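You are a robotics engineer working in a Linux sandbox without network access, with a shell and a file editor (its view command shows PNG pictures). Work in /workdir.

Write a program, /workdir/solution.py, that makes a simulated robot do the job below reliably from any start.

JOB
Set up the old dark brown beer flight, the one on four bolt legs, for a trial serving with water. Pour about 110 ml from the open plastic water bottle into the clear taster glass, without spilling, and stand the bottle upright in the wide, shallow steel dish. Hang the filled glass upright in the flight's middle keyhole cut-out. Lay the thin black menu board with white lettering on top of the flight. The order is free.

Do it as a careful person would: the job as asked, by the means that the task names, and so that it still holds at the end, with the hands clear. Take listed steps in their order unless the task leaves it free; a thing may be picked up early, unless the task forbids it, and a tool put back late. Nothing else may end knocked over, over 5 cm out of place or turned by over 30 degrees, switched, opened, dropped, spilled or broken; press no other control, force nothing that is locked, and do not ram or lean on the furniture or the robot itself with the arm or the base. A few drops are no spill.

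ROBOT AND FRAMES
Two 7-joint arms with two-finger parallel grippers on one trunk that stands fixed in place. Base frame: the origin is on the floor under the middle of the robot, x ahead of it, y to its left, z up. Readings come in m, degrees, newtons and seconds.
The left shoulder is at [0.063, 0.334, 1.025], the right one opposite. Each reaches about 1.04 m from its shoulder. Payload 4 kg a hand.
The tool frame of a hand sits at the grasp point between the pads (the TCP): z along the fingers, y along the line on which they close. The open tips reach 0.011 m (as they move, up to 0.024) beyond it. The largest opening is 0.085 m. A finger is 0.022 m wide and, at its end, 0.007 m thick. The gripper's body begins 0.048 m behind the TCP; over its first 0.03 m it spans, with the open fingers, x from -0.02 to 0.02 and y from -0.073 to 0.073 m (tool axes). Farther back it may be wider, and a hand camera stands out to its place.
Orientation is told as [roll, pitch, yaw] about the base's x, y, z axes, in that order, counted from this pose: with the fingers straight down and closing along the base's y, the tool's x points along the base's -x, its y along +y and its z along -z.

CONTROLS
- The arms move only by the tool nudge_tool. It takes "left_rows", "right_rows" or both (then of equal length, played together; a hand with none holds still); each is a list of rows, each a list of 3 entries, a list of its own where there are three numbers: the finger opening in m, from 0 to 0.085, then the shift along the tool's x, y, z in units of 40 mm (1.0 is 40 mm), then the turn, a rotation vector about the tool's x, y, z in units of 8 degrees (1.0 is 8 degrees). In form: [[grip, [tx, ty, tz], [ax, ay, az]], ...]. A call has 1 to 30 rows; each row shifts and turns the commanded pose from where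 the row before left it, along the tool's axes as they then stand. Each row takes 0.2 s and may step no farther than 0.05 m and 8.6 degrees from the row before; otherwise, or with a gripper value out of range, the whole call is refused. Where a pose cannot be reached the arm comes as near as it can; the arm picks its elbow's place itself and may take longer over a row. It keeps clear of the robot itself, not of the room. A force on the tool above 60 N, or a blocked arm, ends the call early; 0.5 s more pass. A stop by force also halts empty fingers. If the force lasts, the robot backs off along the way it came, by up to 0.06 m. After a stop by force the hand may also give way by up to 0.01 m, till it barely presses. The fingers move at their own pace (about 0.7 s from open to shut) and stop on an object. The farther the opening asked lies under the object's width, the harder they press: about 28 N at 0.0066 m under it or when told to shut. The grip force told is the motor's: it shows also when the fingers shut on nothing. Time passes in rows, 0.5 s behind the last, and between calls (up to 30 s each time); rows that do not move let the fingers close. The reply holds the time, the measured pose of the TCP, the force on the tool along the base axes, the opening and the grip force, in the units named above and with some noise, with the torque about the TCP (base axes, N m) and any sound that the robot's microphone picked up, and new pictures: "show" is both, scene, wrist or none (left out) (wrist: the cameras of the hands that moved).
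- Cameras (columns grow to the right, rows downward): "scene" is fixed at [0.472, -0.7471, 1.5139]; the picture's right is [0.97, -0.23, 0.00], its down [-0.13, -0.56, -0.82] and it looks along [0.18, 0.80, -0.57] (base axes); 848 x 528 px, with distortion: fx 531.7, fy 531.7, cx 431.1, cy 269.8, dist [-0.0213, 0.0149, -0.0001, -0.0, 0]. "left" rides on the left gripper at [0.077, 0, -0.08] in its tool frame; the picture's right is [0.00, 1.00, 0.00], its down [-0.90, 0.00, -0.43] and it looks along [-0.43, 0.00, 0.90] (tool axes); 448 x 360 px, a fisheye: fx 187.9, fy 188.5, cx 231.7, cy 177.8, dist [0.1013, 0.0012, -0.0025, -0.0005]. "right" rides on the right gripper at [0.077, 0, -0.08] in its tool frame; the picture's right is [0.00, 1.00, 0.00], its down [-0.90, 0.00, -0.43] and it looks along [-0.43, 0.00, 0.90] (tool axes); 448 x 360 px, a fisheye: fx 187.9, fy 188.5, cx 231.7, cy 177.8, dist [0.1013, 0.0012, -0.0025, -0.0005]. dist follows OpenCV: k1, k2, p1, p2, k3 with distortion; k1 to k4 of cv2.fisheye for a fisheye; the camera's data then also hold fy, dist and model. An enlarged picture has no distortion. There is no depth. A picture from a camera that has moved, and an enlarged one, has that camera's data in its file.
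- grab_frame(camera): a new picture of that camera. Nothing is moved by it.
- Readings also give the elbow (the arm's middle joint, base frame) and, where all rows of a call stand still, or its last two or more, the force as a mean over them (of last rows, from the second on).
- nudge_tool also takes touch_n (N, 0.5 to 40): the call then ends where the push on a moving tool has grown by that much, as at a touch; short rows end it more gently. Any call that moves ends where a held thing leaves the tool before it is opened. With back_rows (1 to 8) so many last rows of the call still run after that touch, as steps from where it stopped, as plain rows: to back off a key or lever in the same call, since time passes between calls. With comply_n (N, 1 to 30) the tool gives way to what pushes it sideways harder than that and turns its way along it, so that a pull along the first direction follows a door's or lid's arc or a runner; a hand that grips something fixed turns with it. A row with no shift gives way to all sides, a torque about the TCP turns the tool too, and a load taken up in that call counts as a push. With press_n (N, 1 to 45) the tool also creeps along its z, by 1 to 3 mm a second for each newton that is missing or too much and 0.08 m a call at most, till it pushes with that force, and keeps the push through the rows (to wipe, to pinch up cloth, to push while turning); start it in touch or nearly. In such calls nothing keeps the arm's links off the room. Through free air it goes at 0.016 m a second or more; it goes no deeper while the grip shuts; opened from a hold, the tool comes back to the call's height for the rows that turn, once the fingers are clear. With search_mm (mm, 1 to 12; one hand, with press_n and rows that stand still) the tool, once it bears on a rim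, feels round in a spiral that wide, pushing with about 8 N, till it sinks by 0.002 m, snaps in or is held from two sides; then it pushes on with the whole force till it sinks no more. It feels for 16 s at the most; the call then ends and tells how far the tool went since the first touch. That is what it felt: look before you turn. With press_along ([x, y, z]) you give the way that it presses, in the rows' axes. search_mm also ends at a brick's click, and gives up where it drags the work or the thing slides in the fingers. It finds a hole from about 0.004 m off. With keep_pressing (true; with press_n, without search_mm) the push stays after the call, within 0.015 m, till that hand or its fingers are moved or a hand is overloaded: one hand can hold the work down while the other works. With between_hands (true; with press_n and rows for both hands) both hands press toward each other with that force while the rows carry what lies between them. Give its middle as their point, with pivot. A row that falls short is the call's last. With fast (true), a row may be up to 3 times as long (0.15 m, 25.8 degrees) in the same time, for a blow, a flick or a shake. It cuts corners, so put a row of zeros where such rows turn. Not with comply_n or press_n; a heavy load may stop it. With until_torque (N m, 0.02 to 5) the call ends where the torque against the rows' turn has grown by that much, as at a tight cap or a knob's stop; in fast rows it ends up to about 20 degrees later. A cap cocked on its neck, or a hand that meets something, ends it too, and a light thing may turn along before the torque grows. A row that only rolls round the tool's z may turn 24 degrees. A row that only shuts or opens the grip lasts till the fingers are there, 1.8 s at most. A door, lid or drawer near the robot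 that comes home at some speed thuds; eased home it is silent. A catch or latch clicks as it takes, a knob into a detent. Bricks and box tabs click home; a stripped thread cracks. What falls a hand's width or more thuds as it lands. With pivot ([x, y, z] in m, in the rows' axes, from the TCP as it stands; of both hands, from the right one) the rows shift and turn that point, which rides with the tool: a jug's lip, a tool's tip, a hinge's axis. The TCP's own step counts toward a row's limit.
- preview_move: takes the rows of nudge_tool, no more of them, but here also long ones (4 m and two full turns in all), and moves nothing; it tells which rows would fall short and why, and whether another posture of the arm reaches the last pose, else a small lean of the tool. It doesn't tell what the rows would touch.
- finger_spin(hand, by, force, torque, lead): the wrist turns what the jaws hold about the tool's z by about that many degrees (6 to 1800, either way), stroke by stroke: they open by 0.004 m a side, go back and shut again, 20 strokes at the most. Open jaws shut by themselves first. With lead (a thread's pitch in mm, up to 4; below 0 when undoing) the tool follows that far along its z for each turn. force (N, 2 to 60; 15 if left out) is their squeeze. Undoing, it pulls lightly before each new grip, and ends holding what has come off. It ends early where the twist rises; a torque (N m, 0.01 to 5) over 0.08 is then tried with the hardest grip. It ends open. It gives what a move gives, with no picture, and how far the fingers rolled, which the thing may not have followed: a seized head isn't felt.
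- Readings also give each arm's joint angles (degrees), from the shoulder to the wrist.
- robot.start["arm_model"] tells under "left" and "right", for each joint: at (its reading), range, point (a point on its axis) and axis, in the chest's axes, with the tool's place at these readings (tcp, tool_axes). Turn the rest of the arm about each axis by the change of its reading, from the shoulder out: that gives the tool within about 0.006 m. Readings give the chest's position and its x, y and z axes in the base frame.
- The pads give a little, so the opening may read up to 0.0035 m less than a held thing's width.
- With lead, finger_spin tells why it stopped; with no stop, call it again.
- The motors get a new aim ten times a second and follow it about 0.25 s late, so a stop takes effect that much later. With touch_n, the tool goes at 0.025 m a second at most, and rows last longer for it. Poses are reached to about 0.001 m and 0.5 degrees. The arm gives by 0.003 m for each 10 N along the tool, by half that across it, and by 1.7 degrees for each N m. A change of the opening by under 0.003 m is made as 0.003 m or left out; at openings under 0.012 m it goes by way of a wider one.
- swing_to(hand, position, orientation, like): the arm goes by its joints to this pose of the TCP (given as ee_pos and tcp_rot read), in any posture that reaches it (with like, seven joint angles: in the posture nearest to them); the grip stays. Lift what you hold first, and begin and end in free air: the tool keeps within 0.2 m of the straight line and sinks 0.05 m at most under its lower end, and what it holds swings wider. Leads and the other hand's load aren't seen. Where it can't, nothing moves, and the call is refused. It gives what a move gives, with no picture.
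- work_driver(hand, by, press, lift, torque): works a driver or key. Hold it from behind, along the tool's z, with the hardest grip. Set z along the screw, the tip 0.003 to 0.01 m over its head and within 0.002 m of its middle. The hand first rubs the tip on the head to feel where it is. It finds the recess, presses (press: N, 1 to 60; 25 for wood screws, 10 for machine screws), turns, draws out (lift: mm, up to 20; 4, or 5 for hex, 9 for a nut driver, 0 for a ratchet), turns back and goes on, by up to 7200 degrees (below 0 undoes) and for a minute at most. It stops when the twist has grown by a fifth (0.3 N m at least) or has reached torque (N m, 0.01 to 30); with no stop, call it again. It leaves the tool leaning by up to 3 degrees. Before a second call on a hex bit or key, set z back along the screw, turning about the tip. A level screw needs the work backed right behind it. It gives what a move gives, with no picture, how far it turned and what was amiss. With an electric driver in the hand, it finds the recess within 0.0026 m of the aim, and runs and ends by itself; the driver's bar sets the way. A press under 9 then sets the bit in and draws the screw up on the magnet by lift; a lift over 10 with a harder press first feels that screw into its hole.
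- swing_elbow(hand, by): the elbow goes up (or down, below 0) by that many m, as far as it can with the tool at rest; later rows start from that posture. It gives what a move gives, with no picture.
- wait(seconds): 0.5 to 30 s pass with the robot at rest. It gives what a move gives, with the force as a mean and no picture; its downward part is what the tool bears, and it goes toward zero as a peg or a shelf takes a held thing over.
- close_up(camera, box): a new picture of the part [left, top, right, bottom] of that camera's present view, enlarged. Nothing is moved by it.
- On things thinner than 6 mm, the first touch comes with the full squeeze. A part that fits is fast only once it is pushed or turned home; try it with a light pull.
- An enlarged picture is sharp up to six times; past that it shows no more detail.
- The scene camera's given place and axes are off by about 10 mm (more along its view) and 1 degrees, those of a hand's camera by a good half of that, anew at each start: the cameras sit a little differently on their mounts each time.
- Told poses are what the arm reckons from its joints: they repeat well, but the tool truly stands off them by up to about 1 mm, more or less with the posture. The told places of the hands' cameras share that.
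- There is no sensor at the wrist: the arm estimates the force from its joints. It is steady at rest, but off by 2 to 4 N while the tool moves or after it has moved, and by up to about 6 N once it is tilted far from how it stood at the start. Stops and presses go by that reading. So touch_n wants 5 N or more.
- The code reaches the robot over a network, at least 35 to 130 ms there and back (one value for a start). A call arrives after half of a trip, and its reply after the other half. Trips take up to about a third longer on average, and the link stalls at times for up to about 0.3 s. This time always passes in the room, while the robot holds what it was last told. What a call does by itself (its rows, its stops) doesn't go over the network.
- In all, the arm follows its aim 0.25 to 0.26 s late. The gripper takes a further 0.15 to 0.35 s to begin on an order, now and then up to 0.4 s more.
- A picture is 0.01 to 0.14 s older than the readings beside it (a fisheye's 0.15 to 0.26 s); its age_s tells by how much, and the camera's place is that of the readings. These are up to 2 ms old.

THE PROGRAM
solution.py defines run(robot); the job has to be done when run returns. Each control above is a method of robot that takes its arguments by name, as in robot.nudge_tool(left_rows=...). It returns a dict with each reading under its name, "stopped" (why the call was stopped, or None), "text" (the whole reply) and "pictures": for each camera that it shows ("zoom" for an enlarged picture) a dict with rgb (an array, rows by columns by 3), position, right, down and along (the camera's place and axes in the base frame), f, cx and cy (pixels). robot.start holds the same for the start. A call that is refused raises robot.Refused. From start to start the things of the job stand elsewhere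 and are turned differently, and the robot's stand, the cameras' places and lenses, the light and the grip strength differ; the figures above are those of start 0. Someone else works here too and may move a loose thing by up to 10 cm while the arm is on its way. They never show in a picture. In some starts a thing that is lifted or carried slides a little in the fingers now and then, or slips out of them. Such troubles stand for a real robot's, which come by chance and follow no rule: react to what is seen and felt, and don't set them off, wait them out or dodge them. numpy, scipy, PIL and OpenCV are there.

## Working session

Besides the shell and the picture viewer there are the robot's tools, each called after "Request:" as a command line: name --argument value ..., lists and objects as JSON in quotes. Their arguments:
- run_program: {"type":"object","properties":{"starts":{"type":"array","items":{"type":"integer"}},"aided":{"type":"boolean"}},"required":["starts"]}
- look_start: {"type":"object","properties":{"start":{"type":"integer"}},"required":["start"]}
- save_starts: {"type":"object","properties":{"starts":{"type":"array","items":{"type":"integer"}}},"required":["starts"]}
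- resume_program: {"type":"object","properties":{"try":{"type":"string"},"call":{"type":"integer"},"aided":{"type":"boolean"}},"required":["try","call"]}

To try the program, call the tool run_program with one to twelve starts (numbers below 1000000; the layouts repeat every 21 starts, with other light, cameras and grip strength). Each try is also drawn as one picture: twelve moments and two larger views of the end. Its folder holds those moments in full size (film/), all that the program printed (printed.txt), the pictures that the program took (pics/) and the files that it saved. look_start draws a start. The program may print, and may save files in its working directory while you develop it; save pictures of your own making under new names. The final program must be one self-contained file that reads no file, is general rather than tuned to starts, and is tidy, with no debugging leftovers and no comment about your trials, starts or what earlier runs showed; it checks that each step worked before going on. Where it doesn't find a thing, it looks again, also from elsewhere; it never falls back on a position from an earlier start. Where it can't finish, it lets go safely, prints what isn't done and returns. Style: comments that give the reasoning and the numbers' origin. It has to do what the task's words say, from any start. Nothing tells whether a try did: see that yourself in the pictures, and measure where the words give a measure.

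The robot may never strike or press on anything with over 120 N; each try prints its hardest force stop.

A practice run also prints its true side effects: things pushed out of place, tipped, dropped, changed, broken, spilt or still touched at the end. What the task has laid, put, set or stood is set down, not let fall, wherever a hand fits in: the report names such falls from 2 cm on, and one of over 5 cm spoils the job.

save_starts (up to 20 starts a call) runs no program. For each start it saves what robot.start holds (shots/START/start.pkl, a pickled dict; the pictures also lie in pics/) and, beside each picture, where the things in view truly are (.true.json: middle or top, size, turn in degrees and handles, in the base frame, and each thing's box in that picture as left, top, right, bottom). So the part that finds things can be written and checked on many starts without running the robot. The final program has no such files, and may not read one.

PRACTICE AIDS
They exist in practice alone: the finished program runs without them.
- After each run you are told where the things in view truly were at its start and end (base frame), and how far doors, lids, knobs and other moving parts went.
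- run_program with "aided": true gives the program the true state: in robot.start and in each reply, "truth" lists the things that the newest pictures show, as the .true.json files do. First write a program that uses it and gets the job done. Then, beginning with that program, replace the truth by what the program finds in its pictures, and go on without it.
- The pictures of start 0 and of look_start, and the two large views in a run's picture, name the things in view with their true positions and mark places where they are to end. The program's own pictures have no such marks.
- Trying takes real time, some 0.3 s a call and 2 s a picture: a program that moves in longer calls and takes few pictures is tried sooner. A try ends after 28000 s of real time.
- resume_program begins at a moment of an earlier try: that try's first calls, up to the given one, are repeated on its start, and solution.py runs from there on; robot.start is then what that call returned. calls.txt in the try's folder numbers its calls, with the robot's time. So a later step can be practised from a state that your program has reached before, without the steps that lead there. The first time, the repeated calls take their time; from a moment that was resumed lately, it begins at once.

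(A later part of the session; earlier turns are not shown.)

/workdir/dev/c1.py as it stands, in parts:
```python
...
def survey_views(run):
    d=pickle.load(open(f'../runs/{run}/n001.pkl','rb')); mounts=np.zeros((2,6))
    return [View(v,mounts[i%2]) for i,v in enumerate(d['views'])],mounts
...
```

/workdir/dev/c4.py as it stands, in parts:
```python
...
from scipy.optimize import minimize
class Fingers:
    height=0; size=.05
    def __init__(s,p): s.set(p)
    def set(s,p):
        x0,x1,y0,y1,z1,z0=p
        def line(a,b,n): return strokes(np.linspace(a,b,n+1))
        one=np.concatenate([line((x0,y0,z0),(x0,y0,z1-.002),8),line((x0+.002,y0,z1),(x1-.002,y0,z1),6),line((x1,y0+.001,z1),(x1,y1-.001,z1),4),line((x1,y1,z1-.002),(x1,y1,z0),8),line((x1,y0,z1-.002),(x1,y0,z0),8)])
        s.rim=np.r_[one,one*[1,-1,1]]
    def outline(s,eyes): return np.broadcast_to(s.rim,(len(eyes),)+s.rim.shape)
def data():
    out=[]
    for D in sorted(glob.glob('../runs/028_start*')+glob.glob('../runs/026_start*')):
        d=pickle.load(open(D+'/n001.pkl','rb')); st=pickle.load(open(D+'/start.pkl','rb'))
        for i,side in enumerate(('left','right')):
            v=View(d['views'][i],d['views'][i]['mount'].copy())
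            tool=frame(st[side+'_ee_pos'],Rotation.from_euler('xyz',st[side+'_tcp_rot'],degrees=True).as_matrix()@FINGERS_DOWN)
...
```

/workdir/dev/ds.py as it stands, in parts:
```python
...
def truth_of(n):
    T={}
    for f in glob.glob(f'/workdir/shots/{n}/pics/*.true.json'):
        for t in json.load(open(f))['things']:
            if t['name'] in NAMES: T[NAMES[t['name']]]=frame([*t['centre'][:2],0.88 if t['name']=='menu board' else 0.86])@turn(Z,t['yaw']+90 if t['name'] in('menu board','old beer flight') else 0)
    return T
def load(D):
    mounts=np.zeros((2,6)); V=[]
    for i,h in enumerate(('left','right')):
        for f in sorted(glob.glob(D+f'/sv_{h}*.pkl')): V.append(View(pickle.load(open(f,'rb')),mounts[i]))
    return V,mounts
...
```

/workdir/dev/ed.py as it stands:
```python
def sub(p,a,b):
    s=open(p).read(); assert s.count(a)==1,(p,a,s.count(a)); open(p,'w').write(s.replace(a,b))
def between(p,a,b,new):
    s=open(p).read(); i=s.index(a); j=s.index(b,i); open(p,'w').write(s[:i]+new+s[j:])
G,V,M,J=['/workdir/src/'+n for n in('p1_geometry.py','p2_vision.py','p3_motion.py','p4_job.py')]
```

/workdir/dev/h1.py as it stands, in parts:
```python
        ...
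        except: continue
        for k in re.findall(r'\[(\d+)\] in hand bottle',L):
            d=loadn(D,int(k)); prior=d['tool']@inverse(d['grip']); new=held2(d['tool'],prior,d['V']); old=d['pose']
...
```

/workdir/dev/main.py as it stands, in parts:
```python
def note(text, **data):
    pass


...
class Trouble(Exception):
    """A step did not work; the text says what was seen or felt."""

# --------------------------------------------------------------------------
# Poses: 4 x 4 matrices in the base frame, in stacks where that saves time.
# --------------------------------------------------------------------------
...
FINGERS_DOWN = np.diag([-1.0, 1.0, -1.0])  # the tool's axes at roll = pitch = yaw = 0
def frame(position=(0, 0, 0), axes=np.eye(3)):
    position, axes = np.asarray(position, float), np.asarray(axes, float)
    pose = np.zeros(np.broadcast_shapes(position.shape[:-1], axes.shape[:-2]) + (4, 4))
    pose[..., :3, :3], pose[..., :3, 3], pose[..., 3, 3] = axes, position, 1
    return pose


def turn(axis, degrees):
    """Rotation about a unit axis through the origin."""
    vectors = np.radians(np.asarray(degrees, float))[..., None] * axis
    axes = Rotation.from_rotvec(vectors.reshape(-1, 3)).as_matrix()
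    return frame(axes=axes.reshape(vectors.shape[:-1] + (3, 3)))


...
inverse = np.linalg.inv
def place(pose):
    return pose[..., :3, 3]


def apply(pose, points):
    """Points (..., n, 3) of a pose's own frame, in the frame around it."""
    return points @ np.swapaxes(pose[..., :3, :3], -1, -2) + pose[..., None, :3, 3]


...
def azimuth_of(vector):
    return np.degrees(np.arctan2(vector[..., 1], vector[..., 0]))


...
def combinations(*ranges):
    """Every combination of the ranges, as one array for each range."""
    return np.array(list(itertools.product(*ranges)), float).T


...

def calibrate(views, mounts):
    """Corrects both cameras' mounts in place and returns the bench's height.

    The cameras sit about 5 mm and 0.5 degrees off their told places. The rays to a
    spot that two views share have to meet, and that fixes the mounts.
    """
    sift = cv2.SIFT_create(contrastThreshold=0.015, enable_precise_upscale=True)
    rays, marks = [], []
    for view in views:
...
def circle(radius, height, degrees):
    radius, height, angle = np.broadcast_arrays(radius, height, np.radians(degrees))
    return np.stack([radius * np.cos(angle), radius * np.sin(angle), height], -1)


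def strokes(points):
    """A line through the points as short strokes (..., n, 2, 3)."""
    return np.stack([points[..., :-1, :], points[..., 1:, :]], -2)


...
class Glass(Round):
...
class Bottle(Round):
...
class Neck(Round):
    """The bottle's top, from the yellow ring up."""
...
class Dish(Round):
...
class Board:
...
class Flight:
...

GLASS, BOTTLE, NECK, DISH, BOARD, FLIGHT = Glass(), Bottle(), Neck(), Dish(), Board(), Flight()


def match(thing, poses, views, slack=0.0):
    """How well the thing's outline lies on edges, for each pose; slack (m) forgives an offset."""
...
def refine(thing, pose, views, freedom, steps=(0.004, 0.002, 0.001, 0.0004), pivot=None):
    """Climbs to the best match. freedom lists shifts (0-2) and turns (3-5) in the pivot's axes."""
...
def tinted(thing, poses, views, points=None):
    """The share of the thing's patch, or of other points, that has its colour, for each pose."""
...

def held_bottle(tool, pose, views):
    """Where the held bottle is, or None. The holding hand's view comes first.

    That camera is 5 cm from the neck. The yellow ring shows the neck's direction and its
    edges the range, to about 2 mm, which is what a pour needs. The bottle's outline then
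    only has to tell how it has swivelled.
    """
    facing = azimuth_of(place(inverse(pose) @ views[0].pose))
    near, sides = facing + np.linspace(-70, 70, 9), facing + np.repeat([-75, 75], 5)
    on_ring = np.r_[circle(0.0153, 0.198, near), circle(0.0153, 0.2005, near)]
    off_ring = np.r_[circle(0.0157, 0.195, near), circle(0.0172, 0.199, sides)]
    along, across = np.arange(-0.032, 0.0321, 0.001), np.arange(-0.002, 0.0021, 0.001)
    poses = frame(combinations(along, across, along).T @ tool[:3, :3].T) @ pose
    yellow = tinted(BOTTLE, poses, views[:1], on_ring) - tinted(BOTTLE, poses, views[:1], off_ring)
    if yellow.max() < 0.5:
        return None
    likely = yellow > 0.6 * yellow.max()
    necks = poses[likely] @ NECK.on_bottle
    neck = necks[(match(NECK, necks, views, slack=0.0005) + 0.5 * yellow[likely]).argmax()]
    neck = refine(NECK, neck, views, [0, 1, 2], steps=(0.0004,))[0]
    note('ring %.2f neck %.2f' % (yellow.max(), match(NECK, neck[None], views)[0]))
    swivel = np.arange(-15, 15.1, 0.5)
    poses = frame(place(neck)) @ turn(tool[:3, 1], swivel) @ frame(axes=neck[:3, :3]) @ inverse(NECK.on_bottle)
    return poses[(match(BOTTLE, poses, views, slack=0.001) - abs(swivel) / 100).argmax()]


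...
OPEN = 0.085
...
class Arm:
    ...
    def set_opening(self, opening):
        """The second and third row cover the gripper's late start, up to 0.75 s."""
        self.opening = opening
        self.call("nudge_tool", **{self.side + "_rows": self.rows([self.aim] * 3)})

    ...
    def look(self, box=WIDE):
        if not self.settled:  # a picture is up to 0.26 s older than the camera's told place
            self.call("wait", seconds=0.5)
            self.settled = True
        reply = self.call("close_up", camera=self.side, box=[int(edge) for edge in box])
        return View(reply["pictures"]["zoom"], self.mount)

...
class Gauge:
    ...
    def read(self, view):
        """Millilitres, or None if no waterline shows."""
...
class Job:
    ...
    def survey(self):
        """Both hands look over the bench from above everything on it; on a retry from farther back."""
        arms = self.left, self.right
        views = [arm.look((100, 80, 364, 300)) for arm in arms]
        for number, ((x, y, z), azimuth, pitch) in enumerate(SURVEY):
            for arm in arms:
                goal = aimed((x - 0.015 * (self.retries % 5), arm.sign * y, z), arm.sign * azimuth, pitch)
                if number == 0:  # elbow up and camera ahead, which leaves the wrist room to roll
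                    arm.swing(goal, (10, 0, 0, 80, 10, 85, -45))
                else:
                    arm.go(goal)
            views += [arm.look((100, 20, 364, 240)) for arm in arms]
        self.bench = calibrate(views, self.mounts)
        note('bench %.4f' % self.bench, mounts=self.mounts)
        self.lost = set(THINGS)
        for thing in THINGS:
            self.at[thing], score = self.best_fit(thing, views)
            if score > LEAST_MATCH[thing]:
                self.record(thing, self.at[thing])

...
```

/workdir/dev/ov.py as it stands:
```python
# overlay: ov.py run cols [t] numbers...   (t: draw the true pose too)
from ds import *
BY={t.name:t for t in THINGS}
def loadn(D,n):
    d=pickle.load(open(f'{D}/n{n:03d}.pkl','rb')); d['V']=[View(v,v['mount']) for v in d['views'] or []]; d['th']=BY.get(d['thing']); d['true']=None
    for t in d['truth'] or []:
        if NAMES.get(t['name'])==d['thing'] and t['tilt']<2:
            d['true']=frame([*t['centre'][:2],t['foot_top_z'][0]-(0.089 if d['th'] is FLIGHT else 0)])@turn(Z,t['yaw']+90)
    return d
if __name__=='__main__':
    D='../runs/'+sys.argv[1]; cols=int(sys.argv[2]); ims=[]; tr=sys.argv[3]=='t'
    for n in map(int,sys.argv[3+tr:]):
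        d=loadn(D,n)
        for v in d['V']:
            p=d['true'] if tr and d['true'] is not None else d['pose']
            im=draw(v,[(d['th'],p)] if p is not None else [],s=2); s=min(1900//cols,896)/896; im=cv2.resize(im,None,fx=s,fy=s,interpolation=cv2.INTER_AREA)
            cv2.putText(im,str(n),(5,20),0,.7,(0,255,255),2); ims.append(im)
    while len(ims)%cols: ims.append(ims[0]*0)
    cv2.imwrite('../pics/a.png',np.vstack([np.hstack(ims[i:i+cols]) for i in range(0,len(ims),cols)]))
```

View /workdir/pics/a.png

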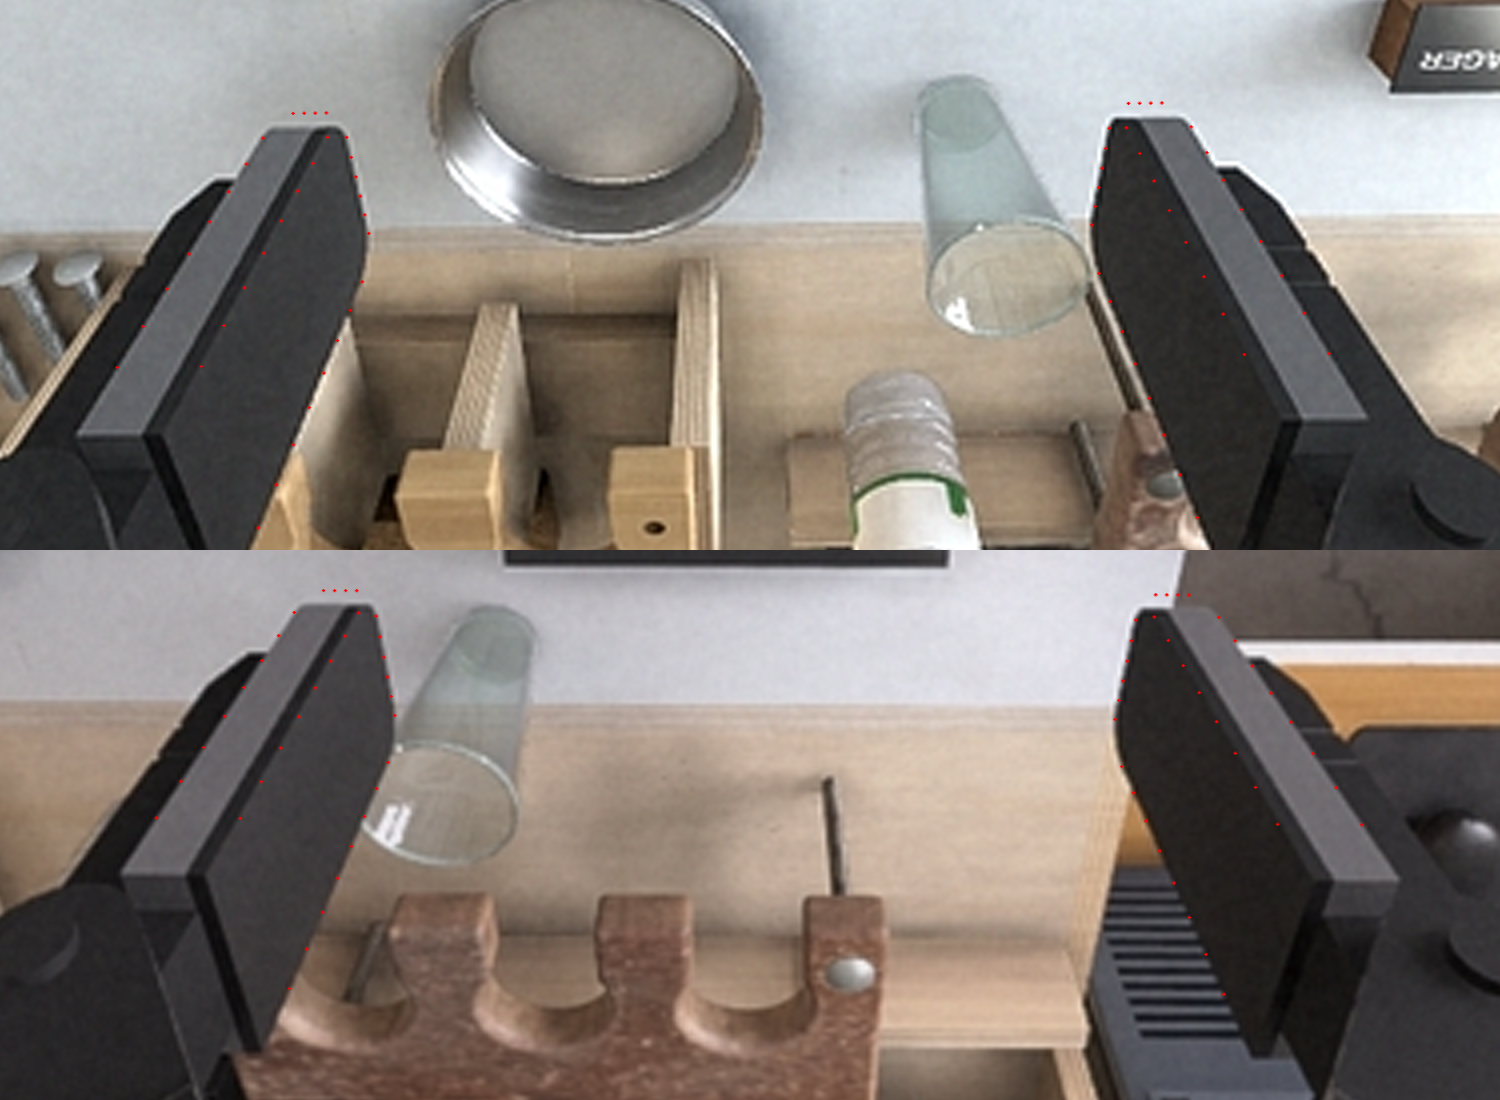

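```bash
cd /workdir/dev; cat > e3.py <<'EOF'
from ed import *
s=open(V).read()
i=s.index("def calibrate(views, mounts):"); j=s.index("# --------------------------------------------------------------------------\n# The things.")
s=s[:i]+s[j:]
cal='''def calibrate(views, tools, mounts):
    """Corrects both cameras' mounts in place and returns the bench's height.

    The cameras sit about 5 mm and 0.5 degrees off their told places. The first two views,
    taken at the given tool poses, show the open fingers, and that fixes the cameras' places.
    Their turns follow from the spots that two views share, as the rays to those have to meet.
    """
    sift = cv2.SIFT_create(contrastThreshold=0.015, enable_precise_upscale=True)
    rays, marks = [], []
    for view in views:
        grey = cv2.createCLAHE(2.0, (4, 4)).apply(cv2.cvtColor(view.rgb, cv2.COLOR_RGB2GRAY))
        spots, described = sift.detectAndCompute(grey, None)
        ray = np.c_[(np.array([s.pt for s in spots]) - view.centre) / view.f, np.ones(len(spots))]
        rays.append(ray / np.linalg.norm(ray, axis=1, keepdims=True))
        marks.append(np.sqrt(described / described.sum(1, keepdims=True)))
    pairs = [(i, j, rays[i][best.queryIdx], rays[j][best.trainIdx])
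             for i, j in itertools.combinations(range(len(views)), 2)
             for best, second in cv2.BFMatcher().knnMatch(marks[i], marks[j], 2)
             if best.distance < 0.8 * second.distance]
    first, second, ray_a, ray_b = map(np.array, zip(*pairs))
    told = np.array([place(inverse(view.told) @ tool) for view, tool in zip(views, tools)])

    def meet(turns, seen):
        """For each pair: the angle by which the rays miss, their meeting point, range and parallax."""
        mounts[:, 3:] = turns.reshape(-1, 3)
        mounts[:, :3] = told - Rotation.from_rotvec(mounts[:, 3:]).apply(seen)
        poses = np.array([view.pose for view in views])
        a = np.einsum("nij,nj->ni", poses[first, :3, :3], ray_a)
        b = np.einsum("nij,nj->ni", poses[second, :3, :3], ray_b)
        base = place(poses[second]) - place(poses[first])
        normal, side_a, side_b = np.cross(a, b), np.cross(base, a), np.cross(base, b)
        miss = (normal * base).sum(1) / np.sqrt((side_a ** 2 + side_b ** 2).sum(1) + 1e-12)
        sine = np.linalg.norm(normal, axis=1) + 1e-9
        range_a, range_b = (side_b * normal).sum(1) / sine ** 2, (side_a * normal).sum(1) / sine ** 2
        return miss, place(poses[first]) + a * range_a[:, None], np.minimum(range_a, range_b), sine

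    turns = mounts[:, 3:].ravel()
    for limit in (0.04, 0.01, 0.004):  # radians: from the mounts' error down to one pixel
        seen = np.array([grasp_point(view, tool) for view, tool in zip(views, tools)])
        miss, points, distance, sine = meet(turns, seen)
        good = (abs(miss) < limit) & (distance > 0.15) & (distance < 1.5) & (sine > 0.1)
        good &= points[:, 2] > 0.7
        turns = least_squares(lambda turns: meet(turns, seen)[0][good] * 4 / limit, turns, loss="cauchy").x
    miss, points, _, sine = meet(turns, seen)
    note('calibrated %d pairs %.3f' % (good.sum(), np.median(abs(miss[good])) * 1e3))
    # The bench is the lowest level on which many of the spots lie.
    heights = np.sort(points[good & (sine > 0.25), 2])
    crowded = heights[:-20][heights[20:] - heights[:-20] < 0.004]
    if len(crowded) == 0:
        raise Trouble("the pictures share too few spots to show the bench")
    return np.median(heights[abs(heights - crowded[0] - 0.003) < 0.008])


'''
gp='''def grasp_point(view, tool):
    """Where the open fingers show the TCP to be, in the camera's own frame."""
    steps = np.arange(-0.03, 0.0301, 0.002)
    poses = tool @ frame(combinations(steps, steps[5:-5], steps).T)
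    pose, score = refine(FINGERS, poses[match(FINGERS, poses, [view], slack=0.001).argmax()], [view], [0, 1, 2],
                         steps=(0.001, 0.0004, 0.0002))
    note('fingers %.2f' % score)
    return place(inverse(view.pose) @ pose)


'''
s=s.replace("def held_bottle(",gp+cal+"def held_bottle(")
s=s.replace('''GLASS, BOTTLE, NECK, DISH, BOARD, FLIGHT = Glass(), Bottle(), Neck(), Dish(), Board(), Flight()
''','''class Fingers:
    """The open fingers' pads, in the tool's frame: the edges that their own camera sees."""

    height, size = 0.011, 0.05
    pad = np.concatenate([strokes(np.linspace(start, end, 7)) for start, end in (
        ((-0.0105, 0.0427, -0.022), (-0.0105, 0.0427, 0.008)),  # the inner face's far edge
        ((-0.007, 0.0427, 0.0113), (0.007, 0.0427, 0.0113)),    # its end
        ((0.011, 0.0435, 0.009), (0.011, 0.049, 0.009)),        # the near side's rounded end
        ((0.011, 0.0496, -0.022), (0.011, 0.0496, 0.008)))])    # and its outer edge
    rim = np.r_[pad, pad * [1, -1, 1]]
    outline = Board.outline


GLASS, BOTTLE, NECK, DISH, BOARD, FLIGHT, FINGERS = Glass(), Bottle(), Neck(), Dish(), Board(), Flight(), Fingers()
''')
open(V,'w').write(s)
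sub(J,'''        views = [arm.look((100, 80, 364, 300)) for arm in arms]
''','''        for arm in arms:
            arm.set_opening(OPEN)
        views, tools = [arm.look((100, 80, 364, 300)) for arm in arms], [arm.pose for arm in arms]
''')
sub(J,"calibrate(views, self.mounts)","calibrate(views, tools, self.mounts)")
EOF
python3 e3.py; python3 -c "import ds"; cat > c5.py <<'EOF'
from c1 import *
import main,re
def recal(run):
    V,m=survey_views(run); st=pickle.load(open(f'../runs/{run}/start.pkl','rb'))
    tools=[frame(st[s+'_ee_pos'],Rotation.from_euler('xyz',st[s+'_tcp_rot'],degrees=True).as_matrix()@FINGERS_DOWN) for s in('left','right')]
    out=[]; main.note=lambda t,**d: out.append(t); t=time.time()
    b=calibrate(V,tools,m); return m,b,out,time.time()-t
if __name__=='__main__':
    M={}
    for D in sorted(glob.glob('../runs/028_start*')+glob.glob('../runs/026_start*')):
        run=D[8:]; m,b,out,t=recal(run); d=pickle.load(open(D+'/n001.pkl','rb')); old=np.array([v['mount'] for v in d['views'][:2]]); M[run]=(old,m,b)
        print(run[-3:],'bench %.4f (%.4f)'%(b,d['bench']),[o.split()[1] for o in out[-3:-1]],out[-1][11:],((m-old)[:,:3]*1e3).round(1).tolist(),np.degrees((m-old)[:,3:]).round(1).tolist(),'%.0fs'%t)
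    pickle.dump(M,open('/tmp/mounts.pkl','wb'))
EOF
python3 c5.py
```

```text
100 bench 0.8602 (0.8604) ['2.04', '2.18'] 992 pairs 0.585 [[-0.3, -0.2, -0.5], [1.1, -0.6, 0.1]] [[-0.0, 0.0, -0.0], [-0.0, -0.1, -0.0]] 4s
101 bench 0.8593 (0.8590) ['1.70', '1.88'] 2873 pairs 0.895 [[-0.8, -0.1, 1.3], [0.3, 3.7, 3.0]] [[-0.0, 0.2, 0.2], [0.4, -0.1, 0.2]] 5s
102 bench 0.8583 (0.8595) ['2.06', '1.55'] 1371 pairs 0.678 [[-0.2, 0.1, 2.5], [-1.7, -1.0, 1.8]] [[-0.0, 0.0, -0.1], [-0.1, 0.1, -0.0]] 4s
103 bench 0.8602 (0.8599) ['1.81', '1.97'] 1730 pairs 0.824 [[-0.6, -1.4, 0.1], [-1.3, -3.9, -0.8]] [[-0.2, 0.0, -0.1], [-0.4, 0.1, -0.1]] 4s
104 bench 0.8605 (0.8607) ['1.97', '2.09'] 1743 pairs 0.532 [[-0.3, -1.3, 0.0], [-1.2, -1.2, 0.1]] [[-0.2, 0.0, 0.0], [-0.1, 0.1, 0.0]] 4s
105 bench 0.8602 (0.8606) ['2.02', '1.76'] 2267 pairs 0.643 [[-0.9, -1.3, 1.2], [-0.7, 0.6, 1.9]] [[-0.2, 0.2, 0.1], [0.0, 0.0, 0.1]] 4s
106 bench 0.8605 (0.8617) ['1.91', '1.74'] 1115 pairs 0.750 [[-0.1, -1.4, 1.2], [-0.1, 0.7, 2.4]] [[-0.2, 0.1, 0.1], [0.0, 0.0, 0.2]] 6s
107 bench 0.8595 (0.8592) ['1.66', '2.01'] 1375 pairs 0.639 [[-0.3, -1.6, -0.9], [-1.3, 0.4, -0.9]] [[-0.1, 0.0, 0.1], [0.0, 0.1, 0.1]] 5s
108 bench 0.8608 (0.8619) ['1.95', '1.64'] 2561 pairs 0.742 [[0.0, -2.2, 0.3], [-1.8, -3.0, -0.4]] [[-0.3, 0.0, -0.0], [-0.4, 0.2, 0.0]] 4s
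109 bench 0.8595 (0.8593) ['2.08', '1.98'] 1810 pairs 0.599 [[-1.0, -0.8, 0.6], [-0.5, 0.5, 0.3]] [[-0.1, 0.1, 0.0], [0.0, 0.0, 0.0]] 3s
110 bench 0.8592 (0.8591) ['1.57', '2.18'] 1573 pairs 0.745 [[-0.4, -1.8, -0.2], [-2.1, 1.1, 0.1]] [[-0.2, 0.1, 0.0], [0.1, 0.2, 0.1]] 3s
111 bench 0.8594 (0.8603) ['1.58', '1.79'] 1919 pairs 0.723 [[0.3, 0.6, 1.0], [1.3, -1.4, 0.7]] [[0.1, -0.0, -0.1], [-0.2, -0.1, -0.1]] 5s
112 bench 0.8574 (0.8598) ['1.80', '2.19'] 1324 pairs 1.251 [[-2.2, -2.7, 1.5], [-4.3, -8.6, -4.3]] [[-0.4, 0.2, -0.2], [-1.3, 0.5, 0.1]] 4s
113 bench 0.8581 (0.8589) ['2.02', '2.09'] 1005 pairs 0.683 [[0.1, -0.8, -0.1], [0.4, -3.9, -1.9]] [[-0.1, -0.0, -0.1], [-0.5, 0.0, -0.1]] 3s
114 bench 0.8588 (0.8593) ['1.89', '2.03'] 1461 pairs 0.639 [[-0.4, -0.5, 1.7], [0.2, -0.7, 0.4]] [[-0.0, 0.1, -0.0], [-0.1, -0.0, -0.1]] 2s
115 bench 0.8590 (0.8595) ['1.99', '1.88'] 1666 pairs 0.533 [[-0.7, -0.7, 0.7], [0.7, -0.9, 0.5]] [[-0.1, 0.1, -0.0], [-0.1, -0.1, -0.1]] 3s
116 bench 0.8601 (0.8605) ['1.94', '1.93'] 1944 pairs 0.832 [[0.1, -1.1, -0.3], [-1.6, -5.4, -2.2]] [[-0.1, -0.0, -0.1], [-0.7, 0.3, -0.1]] 4s
117 bench 0.8611 (0.8599) ['1.70', '1.75'] 1345 pairs 1.045 [[0.2, -0.7, -0.3], [-0.6, -3.4, -4.8]] [[-0.1, -0.1, -0.2], [-0.5, 0.2, -0.2]] 4s
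118 bench 0.8596 (0.8592) ['1.68', '1.70'] 1974 pairs 0.842 [[-0.6, -0.0, 0.6], [-0.0, 2.7, 3.0]] [[-0.0, 0.1, 0.1], [0.4, -0.1, 0.1]] 6s
119 bench 0.8590 (0.8598) ['1.86', '1.76'] 1955 pairs 0.809 [[-1.1, -0.9, 1.1], [0.9, -2.0, -1.9]] [[-0.1, 0.1, -0.1], [-0.4, -0.0, -0.1]] 5s
```

```bash
cd /workdir/dev; cat > c6.py <<'EOF'
from ov import *
import re
M=pickle.load(open('/tmp/mounts.pkl','rb'))
def fit3(thing,pose,view):
    sight = place(pose) + thing.height / 2 * Z - place(view.pose)
    starts = frame(np.outer(np.arange(-0.008, 0.0081, 0.001) / sight[2], sight)) @ pose
    return max((refine(thing, start, [view], [0, 1], steps=(0.004,0.002,0.001,0.0004)) for start in starts), key=lambda e:e[1])
A=[]
for run,(old,new,b) in M.items():
    D='../runs/'+run; n=int(run[-3:]); T=truth_of(n%21)
    for m in range(n%21+21,40,21):
        for k,v in truth_of(m).items(): T.setdefault(k,v)
    line=run[-3:]
    for name in('bottle','glass'):
        rows=[]
        for k in re.findall(r'\[(\d+)\] detect %s at 0.8[56]'%name,open(D+'/log.txt').read()):
            d=loadn(D,int(k))
            if len(d['V'])!=1 or np.linalg.norm((place(d['pose'])-place(T[name]))[:2])>.013: continue
            v=d['V'][0]; i=np.argmin(abs(old-v.mount).sum(1))
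            if abs(old[i]-v.mount).sum()>1e-9 or i!=(name=='bottle'): continue
            r=[]
            for m in(old,new): v.mount[:]=m[i]; r.append((place(fit3(d['th'],T[name],v)[0])-place(T[name]))*1e3)
            rows.append(r)
            if len(rows)==(3 if name=='bottle' else 2): break
        if rows: r=np.array(rows).mean(0); A.append(r); line+=' | %s old %s new %s'%(name,r[0].round(1),r[1].round(1))
    print(line)
A=np.array(A); print('mean',A.mean(0).round(2),'rms',np.sqrt((A**2).mean(0)).round(2),'max',np.linalg.norm(A,axis=2).max(0))
EOF
python3 c6.py
```

```text
100 | bottle old [ 0.  -0.7  0. ] new [ 0.3 -1.4  0.3] | glass old [-1.   0.6  0. ] new [-0.5  0.3  0. ]
101 | bottle old [-1.9 -0.8  4. ] new [-1.3 -0.9  0. ] | glass old [ 0.6  2.3 -0.5] new [ 0.6  0.8 -2. ]
102 | bottle old [0.2 0.4 1.3] new [1.6 1.4 0.7] | glass old [-0.3  3.5  3. ] new [0.6 1.3 0.5]
103 | bottle old [ 0.9  0.3 -1.7] new [1.7 0.9 1.3] | glass old [-0.4  0.6  1. ] new [ 0.2 -0.5  0.5]
104 | bottle old [0.  0.3 0. ] new [-0.4  1.3  1. ] | glass old [ 0.4  0.5 -1. ] new [0.4 0.8 0. ]
105 | bottle old [-1.1 -0.4  1.7] new [-0.1 -0.5  0. ] | glass old [-1.   1.6  0. ] new [-0.6  1.2  0. ]
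106 | bottle old [-1.3 -0.4  1.7] new [ 0.1 -0.  -0.7] | glass old [ 0.1 -1.7  0. ] new [-0.1 -3.3 -0.5]
107 | bottle old [ 0.6  1.1 -0.3] new [0.1 1.9 0. ] | glass old [-0.4  0.2 -2. ] new [-0.   0.3 -0.5]
108 | bottle old [ 1.   1.6 -0.7] new [0.7 3.1 1. ] | glass old [ 0.7 -1.1 -1.5] new [0.3 0.  0. ]
109
110 | bottle old [-1.3 -0.1  0.7] new [-1.1  1.3  0. ] | glass old [-1.   1.2  0. ] new [-0.5  0.8  1.5]
111 | bottle old [ 0.6 -0.5  1. ] new [ 0.9 -1.7  1.3] | glass old [-0.8 -0.1  1. ] new [-0.9  0.1  0.5]
112 | bottle old [ 2.9 -2.8 -5.3] new [ 2.6 -0.1  0.7] | glass old [-4.9 -2.6  1. ] new [-2.5 -3.7  0. ]
113 | bottle old [ 1.  -0.7 -1. ] new [ 1.9 -0.4  1.7] | glass old [-1.2  0.4  0.5] new [-1.   0.1  1. ]
114 | bottle old [-0.6 -1.6  0. ] new [-0.1 -1.5  0. ] | glass old [-0.9  1.4  2.5] new [-0.4 -0.   1. ]
115 | bottle old [-0.1 -1.   0. ] new [ 1.  -1.1  0. ]
116 | bottle old [ 2.1 -0.2 -3. ] new [1.8 0.5 0.7] | glass old [-1.1 -0.2  0.5] new [-0.7 -0.8  1. ]
117 | bottle old [ 5.1 -3.  -3. ] new [ 2.2 -3.5  2. ] | glass old [-1.3 -0.2 -0.5] new [-0.8 -0.6 -0.5]
118 | bottle old [-1.1  0.1  3. ] new [ 0.2 -0.5 -0.3] | glass old [0. 1. 0.] new [0.4 1.  0. ]
119 | bottle old [ 2.7 -0.6 -0.7] new [ 2.  -1.9  1.3] | glass old [-2.  -0.6  1. ] new [-0.8 -1.3  0. ]
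mean [[-0.13 -0.06  0.07]
 [ 0.22 -0.18  0.36]] rms [[1.62 1.32 1.74]
 [1.12 1.46 0.85]] max [6.6794 4.6282]
```

```bash
cd /workdir/dev; cat > h2.py <<'EOF'
from ov import *
import re,main
M=pickle.load(open('/tmp/mounts.pkl','rb'))
def neck_fit(tool,pose,views):
    facing = azimuth_of(place(inverse(pose) @ views[0].pose))
    near, sides = facing + np.linspace(-70, 70, 9), facing + np.repeat([-75, 75], 5)
    on_ring = np.r_[circle(0.0153, 0.198, near), circle(0.0153, 0.2005, near)]
    off_ring = np.r_[circle(0.0157, 0.195, near), circle(0.0172, 0.199, sides)]
    along, across = np.arange(-0.036, 0.0361, 0.001), np.arange(-0.004, 0.0041, 0.001)
    poses = frame(combinations(along, across, along).T @ tool[:3, :3].T) @ pose
    yellow = tinted(BOTTLE, poses, views[:1], on_ring) - tinted(BOTTLE, poses, views[:1], off_ring)
    likely = yellow > 0.6 * yellow.max()
    necks = poses[likely] @ NECK.on_bottle
    neck = necks[(match(NECK, necks, views[:NV], slack=0.0005) + 0.5 * yellow[likely]).argmax()]
    return refine(NECK, neck, views[:NV], [0, 1, 2], steps=(0.0004,))[0],yellow.max()
def cases():
  for run,(old,new,b) in M.items():
    D='../runs/'+run
    for k in re.findall(r'\[(\d+)\] in hand bottle',open(D+'/log.txt').read()):
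        d=loadn(D,int(k))
        if abs(d['V'][0].mount-old[1]).sum()>1e-9: continue
        d['V'][0].mount[:]=new[1]; d['V'][1].mount[:]=new[0]; yield run[-3:],k,d
if __name__=='__main__':
  NV=int(sys.argv[1]); C=[]; last=None; line=''
  for run,k,d in cases():
    tool=d['tool']; prior=tool@inverse(d['grip']); neck,y=neck_fit(tool,prior,d['V'])
    sw=np.arange(-30,30.1,.5); poses = frame(place(neck)) @ turn(tool[:3, 1], sw) @ frame(axes=neck[:3, :3]) @ inverse(NECK.on_bottle)
    s=match(BOTTLE,poses,d['V'],slack=.001); C.append(s); b=poses[(s-abs(sw)/300).argmax()]; ax=(inverse(tool)@b)[:3,2]
    if run!=last: print(line); line=run; last=run
    line+=' | %s %s %.0f'%(k,' '.join('%.0f'%x for x in place(inverse(tool)@neck)*1e3),np.degrees(np.arctan2(-ax[2],ax[0])))
  print(line)
  cv2.imwrite('../pics/a.png',cv2.resize(np.clip(np.array(C).T*400,0,255).astype(np.uint8),None,fx=14,fy=4,interpolation=cv2.INTER_NEAREST))
EOF
python3 h2.py 1
```

```text
Traceback (most recent call last):
  File "/workdir/dev/h2.py", line 26, in <module>
    tool=d['tool']; prior=tool@inverse(d['grip']); neck,y=neck_fit(tool,prior,d['V'])
                                                          ~~~~~~~~^^^^^^^^^^^^^^^^^^^
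  File "/workdir/dev/h2.py", line 11, in neck_fit
    yellow = tinted(BOTTLE, poses, views[:1], on_ring) - tinted(BOTTLE, poses, views[:1], off_ring)
             ~~~~~~^^^^^^^^^^^^^^^^^^^^^^^^^^^^^^^^^^^
  File "/workdir/dev/main.py", line 377, in tinted
    total += (view.sample(view.mask(thing.tint), pixels) * seen).mean(1)
              ~~~~~~~~~~~^^^^^^^^^^^^^^^^^^^^^^^^^^^^^^^
  File "/workdir/dev/main.py", line 135, in sample
    return cv2.remap(image, np.clip(pixels, -9, 9999), None, cv2.INTER_LINEAR)
           ~~~~~~~~~^^^^^^^^^^^^^^^^^^^^^^^^^^^^^^^^^^^^^^^^^^^^^^^^^^^^^^^^^^
cv2.error: OpenCV(4.12.0) /io/opencv/modules/imgproc/src/imgwarp.cpp:1713: error: (-215:Assertion failed) dst.cols < SHRT_MAX && dst.rows < SHRT_MAX && src.cols < SHRT_MAX && src.rows < SHRT_MAX in function 'remap'
```

View /workdir/pics/a.png

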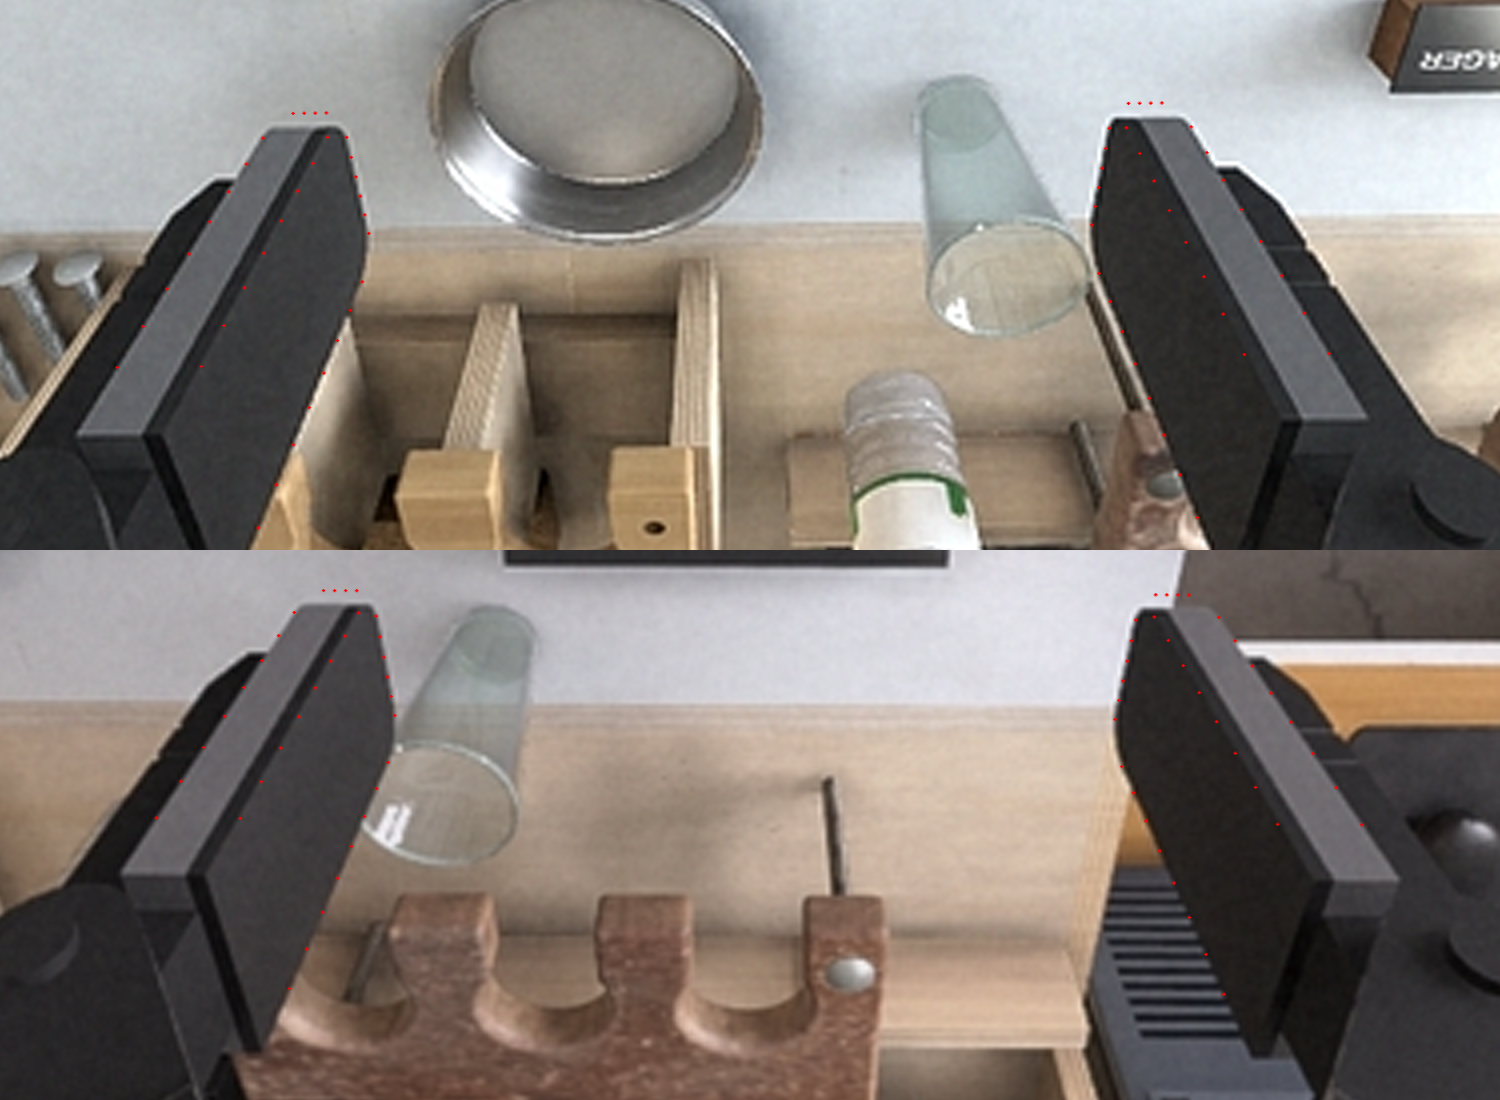

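```bash
cd /workdir; ls; wc -l src/*; cat src/head.txt; cat src/p0_note.py; cat src/p1_geometry.py
```

```text
dev
mont.py
pics
runs
shots
show_truth.py
solution.py
src
start0
   11 src/head.txt
    4 src/p0_note.py
   95 src/p1_geometry.py
  402 src/p2_vision.py
  319 src/p3_motion.py
  683 src/p4_job.py
 1514 total
"""Sets up the old beer flight for a trial serving with water.

The left hand lays the menu board on the flight. The right hand pours into the glass
where it stands, while the left hand's camera reads the level, and stands the bottle in
the dish. Then the left hand hangs the glass in the middle keyhole.

Things are found by fitting their outlines to the hand cameras' pictures, and every move
is chosen from many candidates with a model of the arms and of what stands on the bench.
Lengths are in m, angles in degrees.
"""

def note(text, **data):
    pass


import itertools

import cv2
import numpy as np
from scipy.ndimage import gaussian_filter
from scipy.optimize import least_squares
from scipy.spatial.transform import Rotation


class Trouble(Exception):
    """A step did not work; the text says what was seen or felt."""


# --------------------------------------------------------------------------
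# Poses: 4 x 4 matrices in the base frame, in stacks where that saves time.
# --------------------------------------------------------------------------

X, Y, Z = np.eye(3)
FINGERS_DOWN = np.diag([-1.0, 1.0, -1.0])  # the tool's axes at roll = pitch = yaw = 0


def frame(position=(0, 0, 0), axes=np.eye(3)):
    position, axes = np.asarray(position, float), np.asarray(axes, float)
    pose = np.zeros(np.broadcast_shapes(position.shape[:-1], axes.shape[:-2]) + (4, 4))
    pose[..., :3, :3], pose[..., :3, 3], pose[..., 3, 3] = axes, position, 1
    return pose


def turn(axis, degrees):
    """Rotation about a unit axis through the origin."""
    vectors = np.radians(np.asarray(degrees, float))[..., None] * axis
    axes = Rotation.from_rotvec(vectors.reshape(-1, 3)).as_matrix()
    return frame(axes=axes.reshape(vectors.shape[:-1] + (3, 3)))


def rotation_vector(axes):
    return Rotation.from_matrix(axes.reshape(-1, 3, 3)).as_rotvec().reshape(axes.shape[:-1])


inverse = np.linalg.inv


def place(pose):
    return pose[..., :3, 3]


def apply(pose, points):
    """Points (..., n, 3) of a pose's own frame, in the frame around it."""
    return points @ np.swapaxes(pose[..., :3, :3], -1, -2) + pose[..., None, :3, 3]


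def raised(pose, height):
    return frame(np.multiply.outer(height, Z)) @ pose


def backed(tool, distance):
    """The tool drawn back along its fingers."""
    return tool @ frame(np.multiply.outer(distance, -Z))


def aimed(position, azimuth, pitch):
    """Tool with its fingers toward an azimuth, pitch degrees under level, camera on top."""
    return frame(position) @ turn(Z, azimuth) @ turn(Y, 90 + np.asarray(pitch)) @ turn(Z, 180)


def azimuth_of(vector):
    return np.degrees(np.arctan2(vector[..., 1], vector[..., 0]))


def lean_of(pose):
    """Degrees between a pose's z and the vertical."""
    return np.degrees(np.arccos(np.clip(pose[..., 2, 2], -1, 1)))


def gap(a, b):
    """Distance (m) and angle (degrees) between two poses."""
    step = inverse(a) @ b
    angle = np.linalg.norm(rotation_vector(step[..., :3, :3]), axis=-1)
    return np.linalg.norm(place(step), axis=-1), np.degrees(angle)


def blend(a, b, shares):
    """Poses on the straight way from a to b; the shares make the first axis."""
    a, b = np.broadcast_arrays(a, b)
    shares = np.reshape(shares, (-1,) + (1,) * (a.ndim - 1))
    vectors = shares * rotation_vector((inverse(a) @ b)[..., :3, :3])
    turns = Rotation.from_rotvec(vectors.reshape(-1, 3)).as_matrix().reshape(vectors.shape + (3,))
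    return frame(place(a) + shares * (place(b) - place(a)), a[..., :3, :3] @ turns)


def combinations(*ranges):
    """Every combination of the ranges, as one array for each range."""
    return np.array(list(itertools.product(*ranges)), float).T
```

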